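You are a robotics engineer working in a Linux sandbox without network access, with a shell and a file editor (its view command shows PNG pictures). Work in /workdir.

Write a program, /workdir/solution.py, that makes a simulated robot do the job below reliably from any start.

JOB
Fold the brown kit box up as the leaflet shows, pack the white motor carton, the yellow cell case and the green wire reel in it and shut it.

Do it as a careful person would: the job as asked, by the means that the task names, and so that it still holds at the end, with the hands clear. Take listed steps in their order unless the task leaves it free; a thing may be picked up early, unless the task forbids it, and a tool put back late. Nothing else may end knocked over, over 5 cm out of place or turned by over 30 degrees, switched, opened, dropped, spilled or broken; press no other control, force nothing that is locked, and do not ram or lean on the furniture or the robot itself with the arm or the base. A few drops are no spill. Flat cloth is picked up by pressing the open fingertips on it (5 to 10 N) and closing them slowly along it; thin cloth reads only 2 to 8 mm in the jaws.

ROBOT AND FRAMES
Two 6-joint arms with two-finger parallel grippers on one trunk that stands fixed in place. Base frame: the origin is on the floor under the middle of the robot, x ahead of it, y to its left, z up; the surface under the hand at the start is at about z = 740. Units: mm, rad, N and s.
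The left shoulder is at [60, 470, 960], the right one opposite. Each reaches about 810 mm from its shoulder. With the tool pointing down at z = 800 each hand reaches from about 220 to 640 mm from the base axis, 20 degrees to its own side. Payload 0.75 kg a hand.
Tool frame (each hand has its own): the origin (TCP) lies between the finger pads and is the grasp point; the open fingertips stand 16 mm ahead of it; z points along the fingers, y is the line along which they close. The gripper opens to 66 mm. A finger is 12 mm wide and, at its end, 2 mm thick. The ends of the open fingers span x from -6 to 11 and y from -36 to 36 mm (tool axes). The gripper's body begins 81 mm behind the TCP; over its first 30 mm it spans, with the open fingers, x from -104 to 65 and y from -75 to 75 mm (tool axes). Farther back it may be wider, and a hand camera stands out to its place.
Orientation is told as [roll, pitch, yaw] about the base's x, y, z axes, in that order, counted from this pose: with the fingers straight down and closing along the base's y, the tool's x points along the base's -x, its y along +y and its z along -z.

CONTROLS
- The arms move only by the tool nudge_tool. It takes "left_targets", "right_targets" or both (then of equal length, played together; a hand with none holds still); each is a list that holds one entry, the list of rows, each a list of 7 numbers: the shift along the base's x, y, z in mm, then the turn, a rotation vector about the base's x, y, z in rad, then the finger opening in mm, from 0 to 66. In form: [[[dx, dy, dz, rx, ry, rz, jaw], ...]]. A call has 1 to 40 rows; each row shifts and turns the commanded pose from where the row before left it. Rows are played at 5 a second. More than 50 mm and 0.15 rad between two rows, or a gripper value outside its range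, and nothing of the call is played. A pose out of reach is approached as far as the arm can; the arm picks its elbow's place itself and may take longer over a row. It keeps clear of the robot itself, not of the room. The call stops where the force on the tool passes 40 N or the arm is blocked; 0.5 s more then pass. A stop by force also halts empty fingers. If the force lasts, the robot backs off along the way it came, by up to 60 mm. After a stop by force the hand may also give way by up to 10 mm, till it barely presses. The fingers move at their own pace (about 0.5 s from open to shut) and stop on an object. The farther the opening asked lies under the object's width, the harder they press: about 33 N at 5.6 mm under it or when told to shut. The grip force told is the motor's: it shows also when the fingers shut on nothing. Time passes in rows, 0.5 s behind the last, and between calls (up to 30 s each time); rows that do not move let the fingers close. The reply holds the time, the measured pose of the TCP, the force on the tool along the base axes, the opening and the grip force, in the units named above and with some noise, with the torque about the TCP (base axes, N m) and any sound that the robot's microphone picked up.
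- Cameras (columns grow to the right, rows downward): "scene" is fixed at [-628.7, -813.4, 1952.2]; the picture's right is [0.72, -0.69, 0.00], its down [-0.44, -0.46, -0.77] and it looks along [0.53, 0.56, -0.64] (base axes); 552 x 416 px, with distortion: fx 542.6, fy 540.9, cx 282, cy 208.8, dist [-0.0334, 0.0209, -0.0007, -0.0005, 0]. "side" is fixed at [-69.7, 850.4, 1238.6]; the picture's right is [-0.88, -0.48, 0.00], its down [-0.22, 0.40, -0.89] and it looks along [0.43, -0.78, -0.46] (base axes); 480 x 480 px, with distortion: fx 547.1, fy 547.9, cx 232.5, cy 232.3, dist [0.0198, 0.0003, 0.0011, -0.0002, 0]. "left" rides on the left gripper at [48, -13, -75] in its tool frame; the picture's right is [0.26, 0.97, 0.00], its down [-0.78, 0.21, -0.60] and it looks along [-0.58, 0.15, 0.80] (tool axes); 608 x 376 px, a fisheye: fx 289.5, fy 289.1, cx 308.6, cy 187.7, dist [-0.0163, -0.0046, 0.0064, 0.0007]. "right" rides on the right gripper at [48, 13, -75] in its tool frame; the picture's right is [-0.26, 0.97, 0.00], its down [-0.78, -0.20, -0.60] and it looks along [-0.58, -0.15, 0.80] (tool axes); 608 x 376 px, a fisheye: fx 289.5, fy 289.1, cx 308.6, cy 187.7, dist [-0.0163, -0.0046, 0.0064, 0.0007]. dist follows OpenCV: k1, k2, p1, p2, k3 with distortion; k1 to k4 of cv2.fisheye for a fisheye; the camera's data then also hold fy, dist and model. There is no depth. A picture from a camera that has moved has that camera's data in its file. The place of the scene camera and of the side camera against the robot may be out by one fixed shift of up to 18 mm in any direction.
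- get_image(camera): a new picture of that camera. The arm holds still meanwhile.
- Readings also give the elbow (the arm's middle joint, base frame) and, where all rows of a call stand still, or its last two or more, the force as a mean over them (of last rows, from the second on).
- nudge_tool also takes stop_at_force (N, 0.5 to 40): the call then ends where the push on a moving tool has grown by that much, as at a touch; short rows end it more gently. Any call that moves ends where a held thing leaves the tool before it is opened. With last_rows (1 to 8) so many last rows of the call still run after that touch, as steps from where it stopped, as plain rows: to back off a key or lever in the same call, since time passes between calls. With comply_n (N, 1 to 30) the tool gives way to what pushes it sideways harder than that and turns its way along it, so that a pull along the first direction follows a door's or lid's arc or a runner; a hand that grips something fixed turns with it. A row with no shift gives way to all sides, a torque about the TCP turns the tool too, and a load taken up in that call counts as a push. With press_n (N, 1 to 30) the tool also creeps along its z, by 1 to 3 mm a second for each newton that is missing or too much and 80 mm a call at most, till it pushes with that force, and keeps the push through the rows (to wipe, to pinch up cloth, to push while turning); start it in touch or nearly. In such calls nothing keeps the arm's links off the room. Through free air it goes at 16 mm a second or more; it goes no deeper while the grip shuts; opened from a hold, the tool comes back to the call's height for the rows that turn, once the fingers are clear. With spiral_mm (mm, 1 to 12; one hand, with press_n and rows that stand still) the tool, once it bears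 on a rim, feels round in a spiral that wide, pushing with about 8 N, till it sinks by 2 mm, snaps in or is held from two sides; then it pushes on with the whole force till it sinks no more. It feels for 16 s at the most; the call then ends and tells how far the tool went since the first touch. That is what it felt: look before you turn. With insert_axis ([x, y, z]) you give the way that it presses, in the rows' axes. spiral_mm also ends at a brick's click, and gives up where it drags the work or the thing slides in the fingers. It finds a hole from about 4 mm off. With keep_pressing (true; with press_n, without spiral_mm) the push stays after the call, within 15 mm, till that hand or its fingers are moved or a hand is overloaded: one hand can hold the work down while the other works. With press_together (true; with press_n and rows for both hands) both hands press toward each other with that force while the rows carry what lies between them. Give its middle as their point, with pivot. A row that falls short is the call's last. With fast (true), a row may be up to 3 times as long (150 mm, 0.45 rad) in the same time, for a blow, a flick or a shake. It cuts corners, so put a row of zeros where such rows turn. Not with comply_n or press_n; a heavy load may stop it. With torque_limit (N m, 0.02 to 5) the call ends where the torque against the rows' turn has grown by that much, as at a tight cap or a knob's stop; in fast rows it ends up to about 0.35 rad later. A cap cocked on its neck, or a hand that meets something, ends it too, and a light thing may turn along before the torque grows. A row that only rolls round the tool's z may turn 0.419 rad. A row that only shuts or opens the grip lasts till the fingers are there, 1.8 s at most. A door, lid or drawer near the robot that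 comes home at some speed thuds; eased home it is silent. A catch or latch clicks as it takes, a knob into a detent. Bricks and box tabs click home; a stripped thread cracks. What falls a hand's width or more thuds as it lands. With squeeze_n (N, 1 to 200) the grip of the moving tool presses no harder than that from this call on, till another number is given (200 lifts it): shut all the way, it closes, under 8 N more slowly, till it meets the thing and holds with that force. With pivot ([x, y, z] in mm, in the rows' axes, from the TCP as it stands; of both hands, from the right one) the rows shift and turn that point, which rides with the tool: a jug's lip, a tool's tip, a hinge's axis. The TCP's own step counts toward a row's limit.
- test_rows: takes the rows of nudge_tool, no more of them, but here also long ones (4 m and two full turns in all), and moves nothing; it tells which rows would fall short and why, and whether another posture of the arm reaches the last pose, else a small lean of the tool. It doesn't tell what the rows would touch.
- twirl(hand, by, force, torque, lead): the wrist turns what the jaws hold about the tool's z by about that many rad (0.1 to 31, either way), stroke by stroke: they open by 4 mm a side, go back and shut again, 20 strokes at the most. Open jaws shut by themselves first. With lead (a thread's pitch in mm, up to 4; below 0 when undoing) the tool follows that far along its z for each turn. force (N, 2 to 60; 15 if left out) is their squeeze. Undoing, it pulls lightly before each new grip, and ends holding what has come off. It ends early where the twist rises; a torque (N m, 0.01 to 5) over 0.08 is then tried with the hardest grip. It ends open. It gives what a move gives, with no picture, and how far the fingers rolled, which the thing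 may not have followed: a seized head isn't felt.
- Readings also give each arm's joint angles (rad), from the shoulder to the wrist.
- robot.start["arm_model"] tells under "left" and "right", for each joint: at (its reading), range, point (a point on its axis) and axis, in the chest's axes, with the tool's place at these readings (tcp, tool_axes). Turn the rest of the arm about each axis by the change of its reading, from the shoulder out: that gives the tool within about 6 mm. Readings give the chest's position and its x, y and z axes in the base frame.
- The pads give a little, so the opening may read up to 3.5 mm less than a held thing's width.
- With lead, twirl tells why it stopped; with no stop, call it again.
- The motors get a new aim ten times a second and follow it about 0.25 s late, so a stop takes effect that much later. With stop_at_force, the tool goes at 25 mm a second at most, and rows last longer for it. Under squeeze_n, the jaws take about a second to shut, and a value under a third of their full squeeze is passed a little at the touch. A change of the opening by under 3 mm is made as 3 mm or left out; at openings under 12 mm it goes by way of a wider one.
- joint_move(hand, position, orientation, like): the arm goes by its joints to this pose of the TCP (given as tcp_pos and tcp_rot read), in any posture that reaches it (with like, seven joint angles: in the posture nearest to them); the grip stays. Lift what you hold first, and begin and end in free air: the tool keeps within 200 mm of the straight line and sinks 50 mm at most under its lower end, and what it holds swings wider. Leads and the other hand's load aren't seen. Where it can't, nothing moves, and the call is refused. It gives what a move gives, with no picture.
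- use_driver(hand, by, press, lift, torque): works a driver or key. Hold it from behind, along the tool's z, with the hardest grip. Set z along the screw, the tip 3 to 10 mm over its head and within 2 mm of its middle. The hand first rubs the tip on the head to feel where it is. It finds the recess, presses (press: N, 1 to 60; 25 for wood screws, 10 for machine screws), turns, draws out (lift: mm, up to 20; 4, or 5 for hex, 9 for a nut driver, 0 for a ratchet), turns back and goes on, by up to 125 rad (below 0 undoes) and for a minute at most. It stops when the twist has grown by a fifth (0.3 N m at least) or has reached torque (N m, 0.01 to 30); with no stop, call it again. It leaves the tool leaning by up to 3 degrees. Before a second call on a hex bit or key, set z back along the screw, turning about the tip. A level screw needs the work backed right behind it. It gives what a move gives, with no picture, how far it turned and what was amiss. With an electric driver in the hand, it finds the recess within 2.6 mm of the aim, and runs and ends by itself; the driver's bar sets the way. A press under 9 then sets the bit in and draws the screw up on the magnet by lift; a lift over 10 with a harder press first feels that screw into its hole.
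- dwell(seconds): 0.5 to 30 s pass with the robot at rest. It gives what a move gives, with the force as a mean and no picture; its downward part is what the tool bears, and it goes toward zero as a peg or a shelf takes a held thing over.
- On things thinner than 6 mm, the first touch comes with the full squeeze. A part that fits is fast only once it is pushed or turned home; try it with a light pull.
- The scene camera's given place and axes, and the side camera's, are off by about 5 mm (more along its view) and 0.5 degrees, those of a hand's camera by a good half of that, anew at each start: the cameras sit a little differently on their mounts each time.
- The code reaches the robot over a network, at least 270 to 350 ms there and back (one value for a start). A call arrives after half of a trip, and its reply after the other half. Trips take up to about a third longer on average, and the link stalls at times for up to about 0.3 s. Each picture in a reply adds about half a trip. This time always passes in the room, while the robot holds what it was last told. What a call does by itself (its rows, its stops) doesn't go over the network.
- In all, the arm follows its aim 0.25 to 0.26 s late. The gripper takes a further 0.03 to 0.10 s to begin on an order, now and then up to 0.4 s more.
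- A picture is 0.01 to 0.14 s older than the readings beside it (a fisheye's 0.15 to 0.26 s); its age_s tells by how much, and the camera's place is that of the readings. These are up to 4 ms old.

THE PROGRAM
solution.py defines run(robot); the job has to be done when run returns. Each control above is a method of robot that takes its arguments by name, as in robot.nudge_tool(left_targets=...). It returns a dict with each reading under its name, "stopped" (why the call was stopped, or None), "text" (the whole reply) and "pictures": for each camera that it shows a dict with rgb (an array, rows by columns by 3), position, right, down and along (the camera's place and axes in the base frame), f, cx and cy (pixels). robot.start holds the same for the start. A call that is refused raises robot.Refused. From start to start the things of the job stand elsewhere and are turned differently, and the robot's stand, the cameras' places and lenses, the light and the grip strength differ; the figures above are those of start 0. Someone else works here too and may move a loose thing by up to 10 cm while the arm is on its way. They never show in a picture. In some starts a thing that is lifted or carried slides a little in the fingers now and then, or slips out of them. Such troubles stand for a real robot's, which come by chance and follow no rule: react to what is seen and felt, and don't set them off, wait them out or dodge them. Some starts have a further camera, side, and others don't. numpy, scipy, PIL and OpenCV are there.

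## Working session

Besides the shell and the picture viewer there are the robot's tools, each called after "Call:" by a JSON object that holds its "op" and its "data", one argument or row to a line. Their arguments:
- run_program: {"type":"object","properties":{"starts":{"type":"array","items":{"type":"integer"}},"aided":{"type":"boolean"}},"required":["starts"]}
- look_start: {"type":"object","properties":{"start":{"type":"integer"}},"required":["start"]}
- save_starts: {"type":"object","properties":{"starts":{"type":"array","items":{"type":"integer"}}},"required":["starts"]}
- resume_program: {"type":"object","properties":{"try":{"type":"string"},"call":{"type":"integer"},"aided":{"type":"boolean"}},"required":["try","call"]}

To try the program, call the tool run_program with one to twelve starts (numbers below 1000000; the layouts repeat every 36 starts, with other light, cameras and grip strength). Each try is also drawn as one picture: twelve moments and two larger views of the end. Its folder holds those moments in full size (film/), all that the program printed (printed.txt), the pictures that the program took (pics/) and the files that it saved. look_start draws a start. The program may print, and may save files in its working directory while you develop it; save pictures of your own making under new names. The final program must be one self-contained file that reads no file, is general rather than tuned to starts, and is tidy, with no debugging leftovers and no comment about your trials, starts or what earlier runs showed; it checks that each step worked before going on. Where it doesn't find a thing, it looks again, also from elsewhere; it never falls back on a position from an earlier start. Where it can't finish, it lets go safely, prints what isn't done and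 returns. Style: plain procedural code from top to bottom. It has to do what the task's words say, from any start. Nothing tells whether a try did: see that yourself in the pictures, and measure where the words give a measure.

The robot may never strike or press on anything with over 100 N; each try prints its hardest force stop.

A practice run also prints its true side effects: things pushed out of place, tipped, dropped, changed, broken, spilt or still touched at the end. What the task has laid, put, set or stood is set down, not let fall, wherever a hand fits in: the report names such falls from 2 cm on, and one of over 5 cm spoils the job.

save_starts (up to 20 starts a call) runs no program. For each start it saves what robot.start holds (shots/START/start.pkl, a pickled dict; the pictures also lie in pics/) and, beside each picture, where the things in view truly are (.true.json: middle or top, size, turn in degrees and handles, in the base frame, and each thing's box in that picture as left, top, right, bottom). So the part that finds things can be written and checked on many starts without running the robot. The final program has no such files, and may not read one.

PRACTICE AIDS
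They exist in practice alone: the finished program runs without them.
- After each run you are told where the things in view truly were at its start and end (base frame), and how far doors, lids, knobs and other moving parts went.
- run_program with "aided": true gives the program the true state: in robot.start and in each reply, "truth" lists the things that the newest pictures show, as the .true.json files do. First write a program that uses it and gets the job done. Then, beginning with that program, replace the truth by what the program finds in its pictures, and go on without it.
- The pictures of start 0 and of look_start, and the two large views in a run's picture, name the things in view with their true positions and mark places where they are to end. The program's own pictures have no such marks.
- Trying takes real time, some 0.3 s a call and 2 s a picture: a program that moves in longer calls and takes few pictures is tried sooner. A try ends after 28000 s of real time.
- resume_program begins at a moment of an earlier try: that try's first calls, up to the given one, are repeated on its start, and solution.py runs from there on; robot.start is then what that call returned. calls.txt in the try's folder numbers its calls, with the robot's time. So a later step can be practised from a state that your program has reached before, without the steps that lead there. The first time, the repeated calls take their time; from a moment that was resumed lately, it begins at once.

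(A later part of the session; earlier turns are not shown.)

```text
truly, parts that move: brown kit box right back ear turns from 90 (shut) to 0 (open) degrees: 0 at the start, -73.9 to 154.7 on the way, 89.7 at the end; brown kit box right front ear turns from 90 (shut) to 0 (open) degrees: -0 at the start, -74 to 154.4 on the way, 89.6 at the end; brown kit box right side turns from 90 (shut) to 0 (open) degrees: 0 at the start, 0 to 159.6 on the way, 90.6 at the end; brown kit box inner wall turns from 90 (shut) to 0 (open) degrees: 0 at the start, 0 to 140.5 on the way, 92.1 at the end; brown kit box wall top turns from 90 (shut) to 0 (open) degrees: -0 at the start, -0.1 to 92.4 on the way, 87.1 at the end; brown kit box right lid wing turns from 90 (shut) to 0 (open) degrees: 0 at the start, 0 to 129.6 on the way, 88 at the end; brown kit box front wall turns from 90 (shut) to 0 (open) degrees: -0 at the start, -5.7 to 90.7 on the way, 89.4 at the end; brown kit box back wall turns from 90 (shut) to 0 (open) degrees: -0 at the start, -2.6 to 90.5 on the way, 90.1 at the end
folding the side+ panel: the side+ panel slipped from the fingers
The box is folded, packed and shut.

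start 137: the program ran to its end; ended at 1392 s after 737 calls; force stops 1, the hardest at 40 N; side effects: none; picture: runs/158_start137/film.png
truly, at the start (base frame, mm): brown kit box middle [417.0, 89.0, 741.0], turned 173.0 degrees; white motor carton middle [519.0, 348.0, 755.0], turned 30.0 degrees; brown kit box inside top [417.0, 88.0, 743.0], turned 173.0 degrees; yellow cell case middle [530.0, -331.0, 751.0], turned 33.0 degrees; green wire reel middle [314.0, 385.0, 754.0], turned -99.0 degrees; brown kit box right back ear middle [293.0, -12.0, 741.0], turned to 0.0 degrees (shut 90.0, open 0.0); brown kit box right lid wing middle [288.0, -127.0, 741.0], turned to 0.0 degrees (shut 90.0, open 0.0); brown kit box back wall middle [403.0, -26.0, 741.0], turned to -0.0 degrees (shut 90.0, open 0.0); brown kit box lid middle [389.0, -136.0, 741.0], turned to 0.0 degrees (shut 90.0, open 0.0); brown kit box right side middle [307.0, 103.0, 741.0], turned to 0.0 degrees (shut 90.0, open 0.0); brown kit box inner wall middle [438.0, 260.0, 741.0], turned to 0.0 degrees (shut 90.0, open 0.0); brown kit box wall top middle [435.0, 232.0, 741.0], turned to -0.0 degrees (shut 90.0, open 0.0); brown kit box lid flap middle [376.0, -242.0, 741.0], turned to 0.0 degrees (shut 90.0, open 0.0); brown kit box left back ear middle [513.0, -39.0, 741.0], turned to 0.0 degrees (shut 90.0, open 0.0); brown kit box left lid wing middle [489.0, -152.0, 741.0], turned to 0.0 degrees (shut 90.0, open 0.0); brown kit box front wall middle [431.0, 205.0, 741.0], turned to -0.0 degrees (shut 90.0, open 0.0)
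truly, at the end (base frame, mm): brown kit box middle [465.0, 20.0, 741.0], turned 91.0 degrees; white motor carton middle [483.0, 54.0, 758.0], turned -179.0 degrees; brown kit box inside top [463.0, 20.0, 743.0], turned 91.0 degrees; yellow cell case middle [487.0, -12.0, 754.0], turned 1.0 degrees; green wire reel middle [413.0, 20.0, 757.0], turned -82.0 degrees; brown kit box right lid wing middle [461.0, 102.0, 769.0], turned to 88.1 degrees (shut 90.0, open 0.0); brown kit box right side middle [463.0, 106.0, 766.0], turned to 91.2 degrees (shut 90.0, open 0.0); brown kit box left lid wing middle [464.0, -63.0, 769.0], turned to 88.1 degrees (shut 90.0, open 0.0); brown kit box left side middle [467.0, -66.0, 766.0], turned to 91.3 degrees (shut 90.0, open 0.0); brown kit box left back ear middle [378.0, -40.0, 765.0], turned to 89.6 degrees (shut 90.0, open 0.0); brown kit box lid middle [460.0, 20.0, 788.0], turned to 91.7 degrees (shut 90.0, open 0.0); brown kit box right front ear middle [552.0, 78.0, 765.0], turned to 89.6 degrees (shut 90.0, open 0.0); brown kit box left front ear middle [554.0, -35.0, 765.0], turned to 89.6 degrees (shut 90.0, open 0.0); brown kit box back wall middle [373.0, 18.0, 766.0], turned to 90.0 degrees (shut 90.0, open 0.0); brown kit box wall top middle [553.0, 22.0, 791.0], turned to 89.7 degrees (shut 90.0, open 0.0); brown kit box lid flap middle [544.0, 22.0, 765.0], turned to 94.9 degrees (shut 90.0, open 0.0)
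truly, parts that move: brown kit box right back ear turns from 90 (shut) to 0 (open) degrees: 0 at the start, -74.2 to 154 on the way, 89.6 at the end; brown kit box right lid wing turns from 90 (shut) to 0 (open) degrees: 0 at the start, 0 to 128.7 on the way, 88.1 at the end; brown kit box back wall turns from 90 (shut) to 0 (open) degrees: -0 at the start, -2.3 to 90.5 on the way, 90 at the end; brown kit box lid turns from 90 (shut) to 0 (open) degrees: 0 at the start, -1.2 to 91.8 on the way, 91.7 at the end; brown kit box right side turns from 90 (shut) to 0 (open) degrees: 0 at the start, 0 to 159.6 on the way, 91.2 at the end; brown kit box inner wall turns from 90 (shut) to 0 (open) degrees: 0 at the start, 0 to 140.6 on the way, 89.5 at the end; brown kit box wall top turns from 90 (shut) to 0 (open) degrees: -0 at the start, -0.1 to 93.6 on the way, 89.7 at the end; brown kit box lid flap turns from 90 (shut) to 0 (open) degrees: 0 at the start, 0 to 163.5 on the way, 94.9 at the end
folding the side- panel: stopped in row 26 (right hand): the force on the tool passed its limit at 40 N (the readings are from after the stop); the commanded pose is now the measured one
folding the side- panel: the side- panel slipped from the fingers
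packing the cell case: the cell case is not in the fingers
The box is folded, packed and shut.
```

View /workdir/runs/158_start137/film.png

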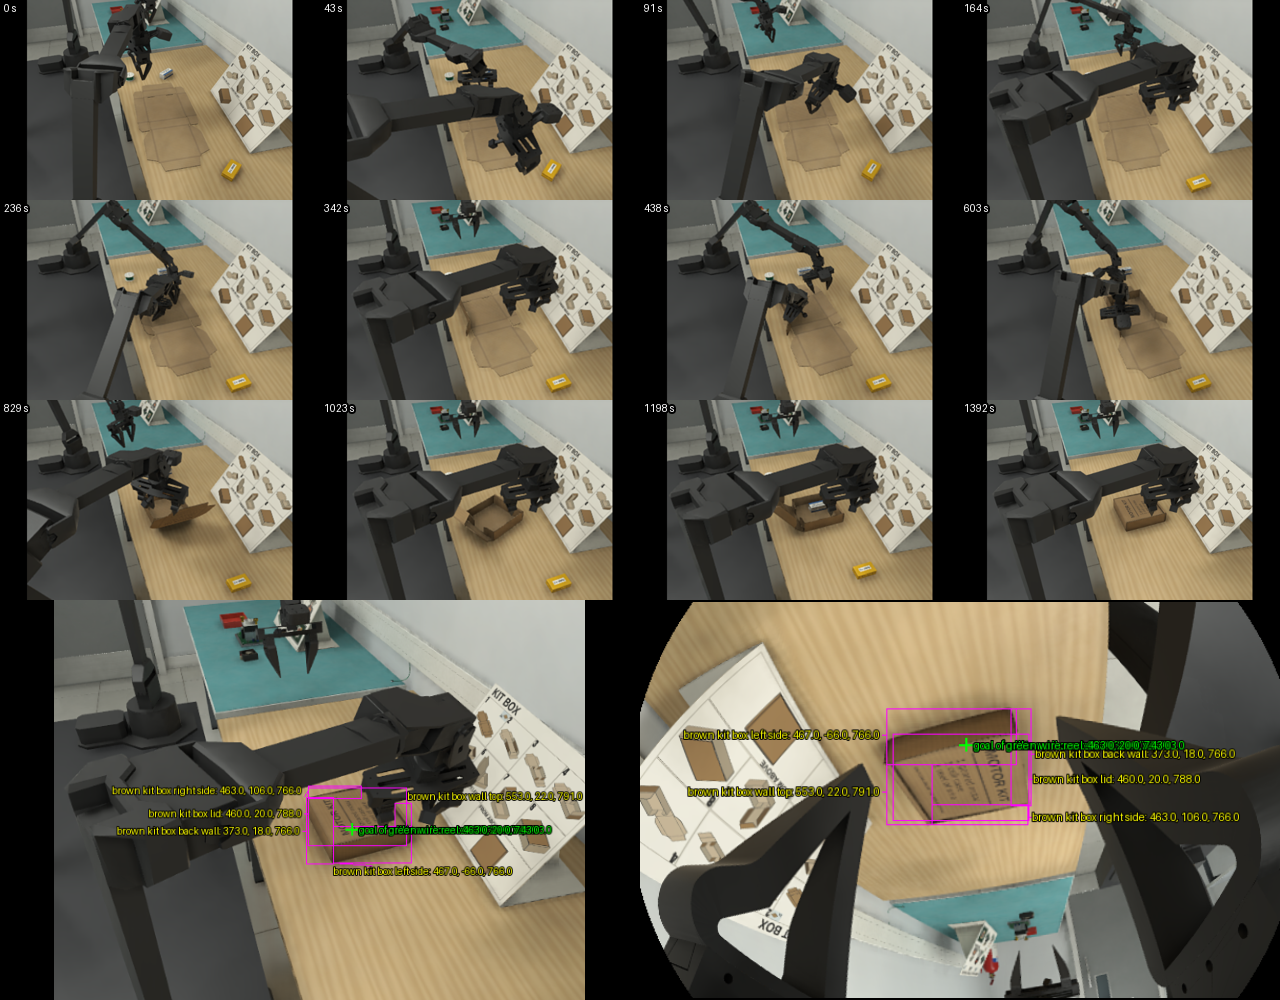

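```bash
cd /workdir; cp solution.py good_158.py; cat > /tmp/cnt.py <<'E'
import glob,re,sys
for d in sorted(glob.glob('/workdir/runs/'+sys.argv[1]+'_*')):
    L=[l.split() for l in open(d+'/calls.txt')]; s=''.join({'test_rows':'t','nudge_tool':'n','get_image':'g','dwell':'D'}.get(w[-1],'?') for w in L if len(w)>2)
    flaps=len(re.findall(r'(?<!gg)(?:(?:tn)+gg){3}(?!(?:tn)gg)',s[len(s)//2:]))
    print(d.split('/')[-1][4:],'three-stand looks in 2nd half',flaps,'tail',re.sub('tn','m',s)[-62:])
E
python /tmp/cnt.py 158
```

```text
start126 three-stand looks in 2nd half 2 tail gmmmmmmmggmgmgmmmmmmmggmgmmmmmmmmggmggmmmmggmggmmmmmmmggmggmgm
start127 three-stand looks in 2nd half 2 tail gmmmmmmmggmgmgmmmmmmmggmgmmmmmmmmggmggmmmmggmggmmmmmmmggmggmgm
start128 three-stand looks in 2nd half 2 tail gmmmmmmmggmgmgmmmmmmmggmgmmmmmmmmggmggmmmmggmggmmmmmmmggmggmgm
start129 three-stand looks in 2nd half 2 tail gmgmgmmmmmmmggmgmmmmmmmmggmggmmmmggmggmmmmggmggmmmmmmmggmggmgm
start130 three-stand looks in 2nd half 2 tail mgmmmmggmgmgmgmmmmmmmggmgmmmmmmmmggmggmmmmggmggmmmmmmmggmggmgm
start131 three-stand looks in 2nd half 2 tail gmmmmmmmggmgmgmmmmmmmggmgmmmmmmmmggmggmmmmggmggmmmmmmmggmggmgm
start132 three-stand looks in 2nd half 2 tail gmmmmmmmggmgmgmmmmmmmggmgmmmmmmmmggmggmmmmggmggmmmmmmmggmggmgm
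start133 three-stand looks in 2nd half 2 tail gmmmmmmmggmgmgmmmmmmmggmgmmmmmmmmggmggmmmmggmggmmmmmmmggmggmgm
start134 three-stand looks in 2nd half 2 tail gmmmmmmmggmgmgmmmmmmmggmgmmmmmmmmggmggmmmmggmggmmmmmmmggmggmgm
start135 three-stand looks in 2nd half 2 tail gmmmmmmmggmgmgmmmmmmmggmgmmmmmmmmggmggmmmmggmggmmmmmmmggmggmgm
start136 three-stand looks in 2nd half 3 tail gmmmmmmmggmgmgmmmmmmmggmgmmmmmmmmggmggmmmmggmggmmmmmmmggmggmgm
start137 three-stand looks in 2nd half 2 tail gmmmmmmmggmgmgmmmmmmmggmgmmmmmmmmggmggmmmmggmggmmmmmmmggmggmgm
```

Call:
{"op": "run_program", "data": {
  "starts": [138,139,140,141,142,143,144,145,146,147,148,149]
}}

```text
start 138: the program ran to its end; ended at 1222 s after 613 calls; force stops 0; side effects: none; picture: runs/159_start138/film.png
truly, at the start (base frame, mm): brown kit box middle [390.0, 44.0, 741.0], turned 36.0 degrees; white motor carton middle [285.0, 465.0, 755.0], turned 108.0 degrees; brown kit box inside top [389.0, 46.0, 743.0], turned 36.0 degrees; yellow cell case middle [504.0, -372.0, 751.0], turned -100.0 degrees; green wire reel middle [511.0, 374.0, 754.0], turned 61.0 degrees; brown kit box right lid wing middle [337.0, 291.0, 741.0], turned to 0.0 degrees (shut 90.0, open 0.0); brown kit box right back ear middle [412.0, 203.0, 741.0], turned to 0.0 degrees (shut 90.0, open 0.0); brown kit box left side middle [300.0, -21.0, 741.0], turned to 0.0 degrees (shut 90.0, open 0.0); brown kit box lid middle [257.0, 229.0, 741.0], turned to -0.0 degrees (shut 90.0, open 0.0); brown kit box left front ear middle [368.0, -116.0, 741.0], turned to -0.0 degrees (shut 90.0, open 0.0); brown kit box lid flap middle [194.0, 315.0, 741.0], turned to 0.0 degrees (shut 90.0, open 0.0); brown kit box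 left back ear middle [232.0, 73.0, 741.0], turned to 0.0 degrees (shut 90.0, open 0.0); brown kit box back wall middle [322.0, 139.0, 741.0], turned to -0.0 degrees (shut 90.0, open 0.0); brown kit box front wall middle [458.0, -50.0, 741.0], turned to -0.0 degrees (shut 90.0, open 0.0); brown kit box right side middle [480.0, 110.0, 741.0], turned to -0.0 degrees (shut 90.0, open 0.0); brown kit box wall top middle [474.0, -72.0, 741.0], turned to -0.0 degrees (shut 90.0, open 0.0)
truly, at the end (base frame, mm): brown kit box middle [455.0, -16.0, 741.0], turned 91.0 degrees; white motor carton middle [471.0, 16.0, 758.0], turned 0.0 degrees; brown kit box inside top [453.0, -16.0, 743.0], turned 91.0 degrees; yellow cell case middle [470.0, -50.0, 754.0], turned 1.0 degrees; green wire reel middle [401.0, -16.0, 757.0], turned 77.0 degrees; brown kit box left lid wing middle [454.0, -99.0, 769.0], turned to 87.9 degrees (shut 90.0, open 0.0); brown kit box left side middle [456.0, -103.0, 766.0], turned to 90.4 degrees (shut 90.0, open 0.0); brown kit box right lid wing middle [452.0, 66.0, 769.0], turned to 88.1 degrees (shut 90.0, open 0.0); brown kit box right side middle [454.0, 70.0, 766.0], turned to 91.3 degrees (shut 90.0, open 0.0); brown kit box left back ear middle [367.0, -76.0, 766.0], turned to 89.6 degrees (shut 90.0, open 0.0); brown kit box right back ear middle [366.0, 41.0, 765.0], turned to 89.6 degrees (shut 90.0, open 0.0); brown kit box left front ear middle [544.0, -73.0, 766.0], turned to 89.6 degrees (shut 90.0, open 0.0); brown kit box lid middle [450.0, -16.0, 788.0], turned to 91.7 degrees (shut 90.0, open 0.0); brown kit box right front ear middle [543.0, 41.0, 765.0], turned to 89.6 degrees (shut 90.0, open 0.0); brown kit box back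 wall middle [364.0, -17.0, 766.0], turned to 90.0 degrees (shut 90.0, open 0.0); brown kit box wall top middle [544.0, -15.0, 791.0], turned to 88.2 degrees (shut 90.0, open 0.0)
truly, parts that move: brown kit box right lid wing turns from 90 (shut) to 0 (open) degrees: 0 at the start, 0 to 128.2 on the way, 88.1 at the end; brown kit box right back ear turns from 90 (shut) to 0 (open) degrees: 0 at the start, -74.5 to 155.7 on the way, 89.6 at the end; brown kit box left side turns from 90 (shut) to 0 (open) degrees: 0 at the start, 0 to 160 on the way, 90.4 at the end; brown kit box lid turns from 90 (shut) to 0 (open) degrees: -0 at the start, -1.1 to 91.8 on the way, 91.7 at the end; brown kit box left front ear turns from 90 (shut) to 0 (open) degrees: -0 at the start, -75.5 to 155.1 on the way, 89.6 at the end; brown kit box lid flap turns from 90 (shut) to 0 (open) degrees: 0 at the start, 0 to 166.4 on the way, 96.2 at the end; brown kit box left back ear turns from 90 (shut) to 0 (open) degrees: 0 at the start, -75.5 to 154.3 on the way, 89.6 at the end; brown kit box back wall turns from 90 (shut) to 0 (open) degrees: -0 at the start, -2.2 to 90.5 on the way, 90 at the end
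The box is folded, packed and shut.

start 139: the program ran to its end; ended at 1314 s after 670 calls; force stops 0; side effects: none; picture: runs/159_start139/film.png
truly, at the start (base frame, mm): brown kit box middle [478.0, 182.0, 741.0], turned 170.0 degrees; white motor carton middle [304.0, 385.0, 755.0], turned 124.0 degrees; brown kit box inside top [478.0, 180.0, 743.0], turned 170.0 degrees; yellow cell case middle [337.0, -300.0, 751.0], turned -7.0 degrees; green wire reel middle [394.0, 448.0, 754.0], turned -178.0 degrees; brown kit box right lid wing middle [337.0, -26.0, 741.0], turned to 0.0 degrees (shut 90.0, open 0.0); brown kit box right back ear middle [348.0, 88.0, 741.0], turned to 0.0 degrees (shut 90.0, open 0.0); brown kit box lid middle [437.0, -42.0, 741.0], turned to 0.0 degrees (shut 90.0, open 0.0); brown kit box back wall middle [457.0, 68.0, 741.0], turned to -0.0 degrees (shut 90.0, open 0.0); brown kit box lid flap middle [417.0, -146.0, 741.0], turned to 0.0 degrees (shut 90.0, open 0.0); brown kit box right front ear middle [390.0, 318.0, 741.0], turned to -0.0 degrees (shut 90.0, open 0.0); brown kit box inner wall middle [509.0, 351.0, 741.0], turned to 0.0 degrees (shut 90.0, open 0.0); brown kit box right side middle [369.0, 202.0, 741.0], turned to 0.0 degrees (shut 90.0, open 0.0); brown kit box wall top middle [504.0, 324.0, 741.0], turned to -0.0 degrees (shut 90.0, open 0.0); brown kit box front wall middle [499.0, 296.0, 741.0], turned to -0.0 degrees (shut 90.0, open 0.0); brown kit box left lid wing middle [536.0, -63.0, 741.0], turned to 0.0 degrees (shut 90.0, open 0.0)
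truly, at the end (base frame, mm): brown kit box middle [459.0, 15.0, 741.0], turned 92.0 degrees; white motor carton middle [475.0, 48.0, 758.0], turned 3.0 degrees; brown kit box inside top [458.0, 15.0, 743.0], turned 92.0 degrees; yellow cell case middle [476.0, -16.0, 754.0], turned -178.0 degrees; green wire reel middle [407.0, 13.0, 757.0], turned -176.0 degrees; brown kit box right lid wing middle [454.0, 98.0, 769.0], turned to 88.0 degrees (shut 90.0, open 0.0); brown kit box right side middle [456.0, 101.0, 766.0], turned to 90.5 degrees (shut 90.0, open 0.0); brown kit box left lid wing middle [460.0, -67.0, 769.0], turned to 88.1 degrees (shut 90.0, open 0.0); brown kit box left side middle [463.0, -71.0, 766.0], turned to 91.2 degrees (shut 90.0, open 0.0); brown kit box left back ear middle [373.0, -47.0, 765.0], turned to 89.6 degrees (shut 90.0, open 0.0); brown kit box right back ear middle [369.0, 71.0, 766.0], turned to 89.6 degrees (shut 90.0, open 0.0); brown kit box right front ear middle [546.0, 76.0, 766.0], turned to 89.6 degrees (shut 90.0, open 0.0); brown kit box lid middle [454.0, 15.0, 788.0], turned to 91.8 degrees (shut 90.0, open 0.0); brown kit box left front ear middle [550.0, -38.0, 765.0], turned to 89.6 degrees (shut 90.0, open 0.0); brown kit box back wall middle [368.0, 12.0, 766.0], turned to 89.8 degrees (shut 90.0, open 0.0); brown kit box wall top middle [548.0, 19.0, 791.0], turned to 89.7 degrees (shut 90.0, open 0.0)
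truly, parts that move: brown kit box right lid wing turns from 90 (shut) to 0 (open) degrees: 0 at the start, 0 to 129.4 on the way, 88 at the end; brown kit box right back ear turns from 90 (shut) to 0 (open) degrees: 0 at the start, -75 to 154.3 on the way, 89.6 at the end; brown kit box lid turns from 90 (shut) to 0 (open) degrees: 0 at the start, -1.1 to 91.9 on the way, 91.8 at the end; brown kit box back wall turns from 90 (shut) to 0 (open) degrees: -0 at the start, -2.2 to 90.5 on the way, 89.8 at the end; brown kit box lid flap turns from 90 (shut) to 0 (open) degrees: 0 at the start, 0 to 168.4 on the way, 96.5 at the end; brown kit box right front ear turns from 90 (shut) to 0 (open) degrees: -0 at the start, -75.1 to 154 on the way, 89.6 at the end; brown kit box inner wall turns from 90 (shut) to 0 (open) degrees: 0 at the start, 0 to 138.9 on the way, 89.5 at the end; brown kit box right side turns from 90 (shut) to 0 (open) degrees: 0 at the start, 0 to 159.9 on the way, 90.5 at the end
The box is folded, packed and shut.

start 140: the program ran to its end; ended at 1527 s after 873 calls; force stops 3, the hardest at 40 N; side effects: none; picture: runs/159_start140/film.png
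truly, at the start (base frame, mm): brown kit box middle [326.0, 74.0, 741.0], turned -168.0 degrees; white motor carton middle [499.0, 311.0, 755.0], turned -75.0 degrees; brown kit box inside top [326.0, 72.0, 743.0], turned -168.0 degrees; yellow cell case middle [384.0, -451.0, 751.0], turned 110.0 degrees; green wire reel middle [309.0, 411.0, 754.0], turned 113.0 degrees; brown kit box left front ear middle [411.0, 211.0, 741.0], turned to -0.0 degrees (shut 90.0, open 0.0); brown kit box inner wall middle [291.0, 242.0, 741.0], turned to 0.0 degrees (shut 90.0, open 0.0); brown kit box wall top middle [297.0, 215.0, 741.0], turned to -0.0 degrees (shut 90.0, open 0.0); brown kit box front wall middle [302.0, 188.0, 741.0], turned to -0.0 degrees (shut 90.0, open 0.0); brown kit box right back ear middle [240.0, -62.0, 741.0], turned to 0.0 degrees (shut 90.0, open 0.0); brown kit box back wall middle [349.0, -40.0, 741.0], turned to -0.0 degrees (shut 90.0, open 0.0); brown kit box right lid wing middle [273.0, -172.0, 741.0], turned to 0.0 degrees (shut 90.0, open 0.0); brown kit box right side middle [217.0, 51.0, 741.0], turned to 0.0 degrees (shut 90.0, open 0.0); brown kit box lid middle [371.0, -149.0, 741.0], turned to 0.0 degrees (shut 90.0, open 0.0); brown kit box left side middle [435.0, 96.0, 741.0], turned to 0.0 degrees (shut 90.0, open 0.0); brown kit box left back ear middle [458.0, -18.0, 741.0], turned to 0.0 degrees (shut 90.0, open 0.0)
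truly, at the end (base frame, mm): brown kit box middle [461.0, 19.0, 741.0], turned 90.0 degrees; white motor carton middle [479.0, 53.0, 758.0], turned 0.0 degrees; brown kit box inside top [459.0, 19.0, 743.0], turned 90.0 degrees; yellow cell case middle [475.0, -14.0, 754.0], turned 180.0 degrees; green wire reel middle [405.0, 21.0, 757.0], turned 128.0 degrees; brown kit box right lid wing middle [458.0, 101.0, 769.0], turned to 88.0 degrees (shut 90.0, open 0.0); brown kit box right side middle [461.0, 105.0, 766.0], turned to 91.0 degrees (shut 90.0, open 0.0); brown kit box left lid wing middle [458.0, -64.0, 769.0], turned to 88.1 degrees (shut 90.0, open 0.0); brown kit box left side middle [461.0, -67.0, 766.0], turned to 91.2 degrees (shut 90.0, open 0.0); brown kit box right back ear middle [372.0, 77.0, 765.0], turned to 89.6 degrees (shut 90.0, open 0.0); brown kit box left back ear middle [372.0, -40.0, 765.0], turned to 89.6 degrees (shut 90.0, open 0.0); brown kit box lid middle [456.0, 19.0, 788.0], turned to 91.8 degrees (shut 90.0, open 0.0); brown kit box right front ear middle [549.0, 76.0, 766.0], turned to 89.6 degrees (shut 90.0, open 0.0); brown kit box left front ear middle [549.0, -38.0, 765.0], turned to 89.6 degrees (shut 90.0, open 0.0); box leaflet middle [697.0, 134.0, 873.0], turned -86.0 degrees; brown kit box back wall middle [369.0, 19.0, 766.0], turned to 90.0 degrees (shut 90.0, open 0.0)
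truly, parts that move: brown kit box left front ear turns from 90 (shut) to 0 (open) degrees: -0 at the start, -75.4 to 155.1 on the way, 89.6 at the end; brown kit box inner wall turns from 90 (shut) to 0 (open) degrees: 0 at the start, 0 to 139.6 on the way, 91.4 at the end; brown kit box wall top turns from 90 (shut) to 0 (open) degrees: -0 at the start, -0.1 to 91.1 on the way, 87.8 at the end; brown kit box front wall turns from 90 (shut) to 0 (open) degrees: -0 at the start, -7.5 to 90.7 on the way, 89.4 at the end; brown kit box right back ear turns from 90 (shut) to 0 (open) degrees: 0 at the start, -73.3 to 154.3 on the way, 89.6 at the end; brown kit box back wall turns from 90 (shut) to 0 (open) degrees: -0 at the start, -2.5 to 90.5 on the way, 90 at the end; brown kit box right lid wing turns from 90 (shut) to 0 (open) degrees: 0 at the start, 0 to 129 on the way, 88 at the end; brown kit box right side turns from 90 (shut) to 0 (open) degrees: 0 at the start, 0 to 159.4 on the way, 91 at the end
pressing the tabs home: stopped in row 3 (right hand): the force on the tool passed its limit at 40 N (the readings are from after the stop); the commanded pose is now the measured one
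pressing the tabs home: stopped in row 3 (right hand): the force on the tool passed its limit at 40 N (the readings are from after the stop); the commanded pose is now the measured one
pressing the tabs home: the robot has eased off
pressing the tabs home: stopped in row 3 (right hand): the force on the tool passed its limit at 40 N (the readings are from after the stop); the commanded pose is now the measured one
The box is folded, packed and shut.

start 141: the program ran to its end; ended at 1481 s after 777 calls; force stops 0; side effects: none; picture: runs/159_start141/film.png
truly, at the start (base frame, mm): brown kit box middle [442.0, 103.0, 741.0], turned 144.0 degrees; white motor carton middle [517.0, 388.0, 755.0], turned -101.0 degrees; brown kit box inside top [441.0, 102.0, 743.0], turned 144.0 degrees; yellow cell case middle [461.0, -284.0, 751.0], turned 27.0 degrees; green wire reel middle [378.0, 453.0, 754.0], turned 160.0 degrees; brown kit box back wall middle [374.0, 9.0, 741.0], turned to -0.0 degrees (shut 90.0, open 0.0); brown kit box lid middle [309.0, -80.0, 741.0], turned to 0.0 degrees (shut 90.0, open 0.0); brown kit box left back ear middle [464.0, -55.0, 741.0], turned to 0.0 degrees (shut 90.0, open 0.0); brown kit box left lid wing middle [388.0, -142.0, 741.0], turned to 0.0 degrees (shut 90.0, open 0.0); brown kit box right back ear middle [284.0, 75.0, 741.0], turned to 0.0 degrees (shut 90.0, open 0.0); brown kit box right lid wing middle [225.0, -23.0, 741.0], turned to 0.0 degrees (shut 90.0, open 0.0); brown kit box lid flap middle [246.0, -166.0, 741.0], turned to 0.0 degrees (shut 90.0, open 0.0); brown kit box left side middle [532.0, 38.0, 741.0], turned to 0.0 degrees (shut 90.0, open 0.0); brown kit box right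 side middle [352.0, 169.0, 741.0], turned to 0.0 degrees (shut 90.0, open 0.0); brown kit box right front ear middle [422.0, 264.0, 741.0], turned to -0.0 degrees (shut 90.0, open 0.0); brown kit box front wall middle [511.0, 198.0, 741.0], turned to -0.0 degrees (shut 90.0, open 0.0)
truly, at the end (base frame, mm): brown kit box middle [463.0, 13.0, 741.0], turned 90.0 degrees; white motor carton middle [483.0, 45.0, 758.0], turned 1.0 degrees; brown kit box inside top [461.0, 13.0, 743.0], turned 90.0 degrees; yellow cell case middle [485.0, -19.0, 754.0], turned 1.0 degrees; green wire reel middle [413.0, 13.0, 757.0], turned 161.0 degrees; brown kit box right lid wing middle [460.0, 96.0, 768.0], turned to 88.0 degrees (shut 90.0, open 0.0); brown kit box right side middle [462.0, 99.0, 766.0], turned to 90.6 degrees (shut 90.0, open 0.0); brown kit box left lid wing middle [461.0, -70.0, 768.0], turned to 88.1 degrees (shut 90.0, open 0.0); brown kit box left side middle [464.0, -73.0, 766.0], turned to 91.3 degrees (shut 90.0, open 0.0); brown kit box right back ear middle [374.0, 71.0, 766.0], turned to 89.6 degrees (shut 90.0, open 0.0); brown kit box left back ear middle [375.0, -46.0, 765.0], turned to 90.0 degrees (shut 90.0, open 0.0); brown kit box lid middle [458.0, 13.0, 788.0], turned to 92.0 degrees (shut 90.0, open 0.0); brown kit box right front ear middle [551.0, 71.0, 766.0], turned to 89.6 degrees (shut 90.0, open 0.0); brown kit box left front ear middle [552.0, -43.0, 765.0], turned to 89.6 degrees (shut 90.0, open 0.0); brown kit box back wall middle [371.0, 12.0, 766.0], turned to 89.9 degrees (shut 90.0, open 0.0); brown kit box wall top middle [551.0, 14.0, 791.0], turned to 87.9 degrees (shut 90.0, open 0.0)
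truly, parts that move: brown kit box back wall turns from 90 (shut) to 0 (open) degrees: -0 at the start, -2.3 to 90.5 on the way, 89.9 at the end; brown kit box lid turns from 90 (shut) to 0 (open) degrees: 0 at the start, -1.2 to 92 on the way, 92 at the end; brown kit box left back ear turns from 90 (shut) to 0 (open) degrees: 0 at the start, -74.5 to 157.9 on the way, 90 at the end; brown kit box left lid wing turns from 90 (shut) to 0 (open) degrees: 0 at the start, 0 to 128.9 on the way, 88.1 at the end; brown kit box right back ear turns from 90 (shut) to 0 (open) degrees: 0 at the start, -72.6 to 154.1 on the way, 89.6 at the end; brown kit box right lid wing turns from 90 (shut) to 0 (open) degrees: 0 at the start, 0 to 129.2 on the way, 88 at the end; brown kit box lid flap turns from 90 (shut) to 0 (open) degrees: 0 at the start, 0 to 172 on the way, 101.9 at the end; brown kit box left side turns from 90 (shut) to 0 (open) degrees: 0 at the start, 0 to 159.8 on the way, 91.3 at the end
folding the side- panel: the side- panel slipped from the fingers
folding the side- panel: the side- panel slipped from the fingers
folding the side- panel: the side- panel slipped from the fingers
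folding the side- panel: the side- panel slipped from the fingers
The box is folded, packed and shut.

start 142: the program ran to its end; ended at 1195 s after 618 calls; force stops 0; side effects: none; picture: runs/159_start142/film.png
truly, at the start (base frame, mm): brown kit box middle [378.0, 143.0, 741.0], turned 150.0 degrees; white motor carton middle [511.0, 390.0, 755.0], turned -3.0 degrees; brown kit box inside top [377.0, 142.0, 743.0], turned 150.0 degrees; yellow cell case middle [418.0, -418.0, 751.0], turned -4.0 degrees; green wire reel middle [368.0, 364.0, 754.0], turned 170.0 degrees; brown kit box lid middle [265.0, -54.0, 741.0], turned to -0.0 degrees (shut 90.0, open 0.0); brown kit box inner wall middle [463.0, 293.0, 741.0], turned to -0.0 degrees (shut 90.0, open 0.0); brown kit box back wall middle [320.0, 42.0, 741.0], turned to -0.0 degrees (shut 90.0, open 0.0); brown kit box wall top middle [449.0, 269.0, 741.0], turned to -0.0 degrees (shut 90.0, open 0.0); brown kit box left lid wing middle [352.0, -107.0, 741.0], turned to 0.0 degrees (shut 90.0, open 0.0); brown kit box right lid wing middle [176.0, -7.0, 741.0], turned to 0.0 degrees (shut 90.0, open 0.0); brown kit box front wall middle [435.0, 245.0, 741.0], turned to -0.0 degrees (shut 90.0, open 0.0); brown kit box left back ear middle [417.0, -12.0, 741.0], turned to 0.0 degrees (shut 90.0, open 0.0); brown kit box right front ear middle [340.0, 301.0, 741.0], turned to -0.0 degrees (shut 90.0, open 0.0); brown kit box right back ear middle [224.0, 98.0, 741.0], turned to 0.0 degrees (shut 90.0, open 0.0); brown kit box lid flap middle [213.0, -146.0, 741.0], turned to 0.0 degrees (shut 90.0, open 0.0)
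truly, at the end (base frame, mm): brown kit box middle [463.0, 18.0, 741.0], turned 91.0 degrees; white motor carton middle [480.0, 50.0, 758.0], turned -179.0 degrees; brown kit box inside top [461.0, 18.0, 743.0], turned 91.0 degrees; yellow cell case middle [481.0, -16.0, 754.0], turned -180.0 degrees; green wire reel middle [412.0, 16.0, 757.0], turned -174.0 degrees; brown kit box right side middle [461.0, 104.0, 766.0], turned to 90.4 degrees (shut 90.0, open 0.0); brown kit box right lid wing middle [459.0, 100.0, 768.0], turned to 87.9 degrees (shut 90.0, open 0.0); brown kit box left side middle [464.0, -68.0, 766.0], turned to 91.3 degrees (shut 90.0, open 0.0); brown kit box left lid wing middle [462.0, -65.0, 768.0], turned to 88.1 degrees (shut 90.0, open 0.0); brown kit box right back ear middle [373.0, 75.0, 766.0], turned to 89.7 degrees (shut 90.0, open 0.0); brown kit box left back ear middle [375.0, -42.0, 765.0], turned to 89.7 degrees (shut 90.0, open 0.0); brown kit box right front ear middle [550.0, 76.0, 766.0], turned to 89.6 degrees (shut 90.0, open 0.0); brown kit box lid middle [458.0, 18.0, 787.0], turned to 91.8 degrees (shut 90.0, open 0.0); brown kit box left front ear middle [552.0, -38.0, 765.0], turned to 89.6 degrees (shut 90.0, open 0.0); brown kit box back wall middle [371.0, 16.0, 766.0], turned to 90.2 degrees (shut 90.0, open 0.0); brown kit box wall top middle [551.0, 19.0, 790.0], turned to 90.9 degrees (shut 90.0, open 0.0)
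truly, parts that move: brown kit box lid turns from 90 (shut) to 0 (open) degrees: -0 at the start, -1.2 to 91.9 on the way, 91.8 at the end; brown kit box inner wall turns from 90 (shut) to 0 (open) degrees: -0 at the start, -0 to 138.8 on the way, 88.2 at the end; brown kit box back wall turns from 90 (shut) to 0 (open) degrees: -0 at the start, -2.3 to 90.5 on the way, 90.2 at the end; brown kit box wall top turns from 90 (shut) to 0 (open) degrees: -0 at the start, -0.1 to 94.9 on the way, 90.9 at the end; brown kit box left lid wing turns from 90 (shut) to 0 (open) degrees: 0 at the start, 0 to 128.6 on the way, 88.1 at the end; brown kit box right lid wing turns from 90 (shut) to 0 (open) degrees: 0 at the start, 0 to 129.5 on the way, 87.9 at the end; brown kit box front wall turns from 90 (shut) to 0 (open) degrees: -0 at the start, -6.3 to 90.7 on the way, 89.4 at the end; brown kit box left back ear turns from 90 (shut) to 0 (open) degrees: 0 at the start, -73.4 to 155.2 on the way, 89.7 at the end
The box is folded, packed and shut.

start 143: the program ran to its end; ended at 1275 s after 665 calls; force stops 0; side effects: none; picture: runs/159_start143/film.png
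truly, at the start (base frame, mm): brown kit box middle [448.0, -92.0, 741.0], turned 25.0 degrees; white motor carton middle [588.0, 508.0, 755.0], turned -163.0 degrees; brown kit box inside top [448.0, -90.0, 743.0], turned 25.0 degrees; yellow cell case middle [533.0, -349.0, 751.0], turned 58.0 degrees; green wire reel middle [360.0, 354.0, 754.0], turned 59.0 degrees; brown kit box lid flap middle [307.0, 210.0, 741.0], turned to 0.0 degrees (shut 90.0, open 0.0); brown kit box right lid wing middle [442.0, 160.0, 741.0], turned to 0.0 degrees (shut 90.0, open 0.0); brown kit box lid middle [352.0, 114.0, 741.0], turned to 0.0 degrees (shut 90.0, open 0.0); brown kit box left back ear middle [299.0, -34.0, 741.0], turned to 0.0 degrees (shut 90.0, open 0.0); brown kit box left side middle [348.0, -139.0, 741.0], turned to 0.0 degrees (shut 90.0, open 0.0); brown kit box back wall middle [399.0, 13.0, 741.0], turned to -0.0 degrees (shut 90.0, open 0.0); brown kit box left lid wing middle [259.0, 74.0, 741.0], turned to 0.0 degrees (shut 90.0, open 0.0); brown kit box right back ear middle [500.0, 60.0, 741.0], turned to 0.0 degrees (shut 90.0, open 0.0); brown kit box left front ear middle [398.0, -245.0, 741.0], turned to -0.0 degrees (shut 90.0, open 0.0); brown kit box front wall middle [498.0, -197.0, 741.0], turned to -0.0 degrees (shut 90.0, open 0.0); brown kit box right side middle [549.0, -45.0, 741.0], turned to 0.0 degrees (shut 90.0, open 0.0)
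truly, at the end (base frame, mm): brown kit box middle [468.0, -19.0, 741.0], turned 90.0 degrees; white motor carton middle [488.0, 12.0, 758.0], turned -180.0 degrees; brown kit box inside top [466.0, -19.0, 743.0], turned 90.0 degrees; yellow cell case middle [485.0, -55.0, 754.0], turned -180.0 degrees; green wire reel middle [413.0, -20.0, 757.0], turned 77.0 degrees; brown kit box left lid wing middle [465.0, -102.0, 768.0], turned to 87.9 degrees (shut 90.0, open 0.0); brown kit box left side middle [468.0, -106.0, 766.0], turned to 90.5 degrees (shut 90.0, open 0.0); brown kit box right lid wing middle [465.0, 63.0, 768.0], turned to 88.1 degrees (shut 90.0, open 0.0); brown kit box right side middle [468.0, 67.0, 766.0], turned to 91.3 degrees (shut 90.0, open 0.0); brown kit box left back ear middle [379.0, -78.0, 766.0], turned to 89.6 degrees (shut 90.0, open 0.0); brown kit box right back ear middle [379.0, 39.0, 765.0], turned to 89.6 degrees (shut 90.0, open 0.0); brown kit box left front ear middle [556.0, -76.0, 766.0], turned to 89.6 degrees (shut 90.0, open 0.0); brown kit box lid middle [463.0, -19.0, 788.0], turned to 92.0 degrees (shut 90.0, open 0.0); brown kit box right front ear middle [556.0, 37.0, 765.0], turned to 89.6 degrees (shut 90.0, open 0.0); brown kit box back wall middle [376.0, -19.0, 766.0], turned to 89.9 degrees (shut 90.0, open 0.0); brown kit box wall top middle [556.0, -19.0, 791.0], turned to 88.7 degrees (shut 90.0, open 0.0)
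truly, parts that move: brown kit box lid flap turns from 90 (shut) to 0 (open) degrees: 0 at the start, 0 to 165.9 on the way, 96 at the end; brown kit box right lid wing turns from 90 (shut) to 0 (open) degrees: 0 at the start, 0 to 128.5 on the way, 88.1 at the end; brown kit box lid turns from 90 (shut) to 0 (open) degrees: 0 at the start, -1.2 to 92 on the way, 92 at the end; brown kit box left back ear turns from 90 (shut) to 0 (open) degrees: 0 at the start, -77.5 to 154 on the way, 89.6 at the end; brown kit box left side turns from 90 (shut) to 0 (open) degrees: 0 at the start, 0 to 160.7 on the way, 90.5 at the end; brown kit box back wall turns from 90 (shut) to 0 (open) degrees: -0 at the start, -2.3 to 90.5 on the way, 89.9 at the end; brown kit box left lid wing turns from 90 (shut) to 0 (open) degrees: 0 at the start, 0 to 129 on the way, 87.9 at the end; brown kit box right back ear turns from 90 (shut) to 0 (open) degrees: 0 at the start, -74 to 155.6 on the way, 89.6 at the end
moving the wire reel aside: the wire reel is not in the fingers
The box is folded, packed and shut.

start 144: the program ran to its end; ended at 1195 s after 625 calls; force stops 0; side effects: none; picture: runs/159_start144/film.png
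truly, at the start (base frame, mm): brown kit box middle [279.0, 133.0, 741.0], turned 180.0 degrees; white motor carton middle [361.0, 479.0, 755.0], turned -155.0 degrees; brown kit box inside top [279.0, 131.0, 743.0], turned 180.0 degrees; yellow cell case middle [301.0, -301.0, 751.0], turned -146.0 degrees; green wire reel middle [394.0, 368.0, 754.0], turned -99.0 degrees; brown kit box back wall middle [279.0, 16.0, 741.0], turned to -0.0 degrees (shut 90.0, open 0.0); brown kit box right back ear middle [168.0, 17.0, 741.0], turned to 0.0 degrees (shut 90.0, open 0.0); brown kit box left back ear middle [389.0, 17.0, 741.0], turned to 0.0 degrees (shut 90.0, open 0.0); brown kit box right side middle [168.0, 133.0, 741.0], turned to 0.0 degrees (shut 90.0, open 0.0); brown kit box left side middle [390.0, 133.0, 741.0], turned to 0.0 degrees (shut 90.0, open 0.0); brown kit box lid middle [278.0, -95.0, 741.0], turned to 0.0 degrees (shut 90.0, open 0.0); brown kit box right lid wing middle [177.0, -98.0, 741.0], turned to 0.0 degrees (shut 90.0, open 0.0); brown kit box left lid wing middle [379.0, -98.0, 741.0], turned to 0.0 degrees (shut 90.0, open 0.0); brown kit box front wall middle [279.0, 249.0, 741.0], turned to -0.0 degrees (shut 90.0, open 0.0); brown kit box wall top middle [279.0, 277.0, 741.0], turned to -0.0 degrees (shut 90.0, open 0.0); brown kit box right front ear middle [168.0, 250.0, 741.0], turned to -0.0 degrees (shut 90.0, open 0.0)
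truly, at the end (base frame, mm): brown kit box middle [455.0, 7.0, 741.0], turned 90.0 degrees; white motor carton middle [470.0, 38.0, 758.0], turned 0.0 degrees; brown kit box inside top [453.0, 7.0, 743.0], turned 90.0 degrees; yellow cell case middle [470.0, -27.0, 754.0], turned 0.0 degrees; green wire reel middle [399.0, 4.0, 757.0], turned -68.0 degrees; brown kit box right lid wing middle [452.0, 89.0, 769.0], turned to 88.0 degrees (shut 90.0, open 0.0); brown kit box right side middle [454.0, 93.0, 766.0], turned to 90.5 degrees (shut 90.0, open 0.0); brown kit box left lid wing middle [452.0, -76.0, 769.0], turned to 88.1 degrees (shut 90.0, open 0.0); brown kit box left side middle [455.0, -79.0, 766.0], turned to 91.3 degrees (shut 90.0, open 0.0); brown kit box left back ear middle [366.0, -52.0, 765.0], turned to 89.6 degrees (shut 90.0, open 0.0); brown kit box lid middle [449.0, 7.0, 788.0], turned to 91.9 degrees (shut 90.0, open 0.0); brown kit box left front ear middle [543.0, -50.0, 765.0], turned to 89.6 degrees (shut 90.0, open 0.0); brown kit box back wall middle [363.0, 6.0, 766.0], turned to 89.8 degrees (shut 90.0, open 0.0); brown kit box wall top middle [543.0, 7.0, 791.0], turned to 89.7 degrees (shut 90.0, open 0.0); brown kit box lid flap middle [533.0, 7.0, 766.0], turned to 95.7 degrees (shut 90.0, open 0.0); brown kit box inner wall middle [539.0, 7.0, 766.0], turned to 89.5 degrees (shut 90.0, open 0.0)
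truly, parts that move: brown kit box back wall turns from 90 (shut) to 0 (open) degrees: -0 at the start, -2.2 to 90.5 on the way, 89.8 at the end; brown kit box right back ear turns from 90 (shut) to 0 (open) degrees: 0 at the start, -73.4 to 154.2 on the way, 89.6 at the end; brown kit box left back ear turns from 90 (shut) to 0 (open) degrees: 0 at the start, -74.6 to 154.9 on the way, 89.6 at the end; brown kit box right side turns from 90 (shut) to 0 (open) degrees: 0 at the start, 0 to 159.4 on the way, 90.5 at the end; brown kit box left side turns from 90 (shut) to 0 (open) degrees: 0 at the start, 0 to 159.8 on the way, 91.3 at the end; brown kit box lid turns from 90 (shut) to 0 (open) degrees: 0 at the start, -1.1 to 92 on the way, 91.9 at the end; brown kit box right lid wing turns from 90 (shut) to 0 (open) degrees: 0 at the start, 0 to 129.6 on the way, 88 at the end; brown kit box left lid wing turns from 90 (shut) to 0 (open) degrees: 0 at the start, -0.5 to 127.8 on the way, 88.1 at the end
The box is folded, packed and shut.

start 145: the program ran to its end; ended at 1260 s after 637 calls; force stops 0; side effects: none; picture: runs/159_start145/film.png
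truly, at the start (base frame, mm): brown kit box middle [446.0, 82.0, 741.0], turned 168.0 degrees; white motor carton middle [637.0, 466.0, 755.0], turned 142.0 degrees; brown kit box inside top [446.0, 80.0, 743.0], turned 168.0 degrees; yellow cell case middle [535.0, -374.0, 751.0], turned -113.0 degrees; green wire reel middle [513.0, 460.0, 754.0], turned 64.0 degrees; brown kit box right back ear middle [313.0, -8.0, 741.0], turned to 0.0 degrees (shut 90.0, open 0.0); brown kit box right lid wing middle [298.0, -122.0, 741.0], turned to 0.0 degrees (shut 90.0, open 0.0); brown kit box back wall middle [421.0, -32.0, 741.0], turned to -0.0 degrees (shut 90.0, open 0.0); brown kit box right side middle [337.0, 105.0, 741.0], turned to 0.0 degrees (shut 90.0, open 0.0); brown kit box lid middle [398.0, -140.0, 741.0], turned to 0.0 degrees (shut 90.0, open 0.0); brown kit box right front ear middle [362.0, 220.0, 741.0], turned to -0.0 degrees (shut 90.0, open 0.0); brown kit box inner wall middle [482.0, 249.0, 741.0], turned to 0.0 degrees (shut 90.0, open 0.0); brown kit box wall top middle [477.0, 223.0, 741.0], turned to -0.0 degrees (shut 90.0, open 0.0); brown kit box front wall middle [471.0, 195.0, 741.0], turned to -0.0 degrees (shut 90.0, open 0.0); brown kit box lid flap middle [375.0, -244.0, 741.0], turned to 0.0 degrees (shut 90.0, open 0.0); brown kit box left back ear middle [530.0, -55.0, 741.0], turned to 0.0 degrees (shut 90.0, open 0.0)
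truly, at the end (base frame, mm): brown kit box middle [459.0, 20.0, 741.0], turned 92.0 degrees; white motor carton middle [475.0, 53.0, 758.0], turned 2.0 degrees; brown kit box inside top [458.0, 20.0, 743.0], turned 92.0 degrees; yellow cell case middle [481.0, -12.0, 754.0], turned -178.0 degrees; green wire reel middle [406.0, 19.0, 757.0], turned 65.0 degrees; brown kit box right lid wing middle [454.0, 103.0, 769.0], turned to 88.0 degrees (shut 90.0, open 0.0); brown kit box right side middle [457.0, 106.0, 766.0], turned to 90.7 degrees (shut 90.0, open 0.0); brown kit box left lid wing middle [460.0, -63.0, 769.0], turned to 88.1 degrees (shut 90.0, open 0.0); brown kit box left side middle [462.0, -66.0, 766.0], turned to 91.3 degrees (shut 90.0, open 0.0); brown kit box right back ear middle [369.0, 76.0, 766.0], turned to 89.6 degrees (shut 90.0, open 0.0); brown kit box left back ear middle [373.0, -41.0, 765.0], turned to 89.6 degrees (shut 90.0, open 0.0); brown kit box right front ear middle [546.0, 80.0, 766.0], turned to 89.6 degrees (shut 90.0, open 0.0); brown kit box lid middle [454.0, 20.0, 788.0], turned to 92.0 degrees (shut 90.0, open 0.0); brown kit box left front ear middle [550.0, -34.0, 765.0], turned to 89.6 degrees (shut 90.0, open 0.0); brown kit box back wall middle [368.0, 17.0, 766.0], turned to 89.8 degrees (shut 90.0, open 0.0); brown kit box wall top middle [548.0, 23.0, 791.0], turned to 90.5 degrees (shut 90.0, open 0.0)
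truly, parts that move: brown kit box right back ear turns from 90 (shut) to 0 (open) degrees: 0 at the start, -74.5 to 154.1 on the way, 89.6 at the end; brown kit box right lid wing turns from 90 (shut) to 0 (open) degrees: 0 at the start, 0 to 129.2 on the way, 88 at the end; brown kit box back wall turns from 90 (shut) to 0 (open) degrees: -0 at the start, -2.3 to 90.5 on the way, 89.8 at the end; brown kit box right side turns from 90 (shut) to 0 (open) degrees: 0 at the start, 0 to 159.7 on the way, 90.7 at the end; brown kit box lid turns from 90 (shut) to 0 (open) degrees: 0 at the start, -1.2 to 92 on the way, 92 at the end; brown kit box right front ear turns from 90 (shut) to 0 (open) degrees: -0 at the start, -74.5 to 154.7 on the way, 89.6 at the end; brown kit box inner wall turns from 90 (shut) to 0 (open) degrees: 0 at the start, 0 to 139.2 on the way, 88.6 at the end; brown kit box wall top turns from 90 (shut) to 0 (open) degrees: -0 at the start, -0 to 94.9 on the way, 90.5 at the end
The box is folded, packed and shut.

start 146: the program ran to its end; ended at 1200 s after 630 calls; force stops 0; side effects: none; picture: runs/159_start146/film.png
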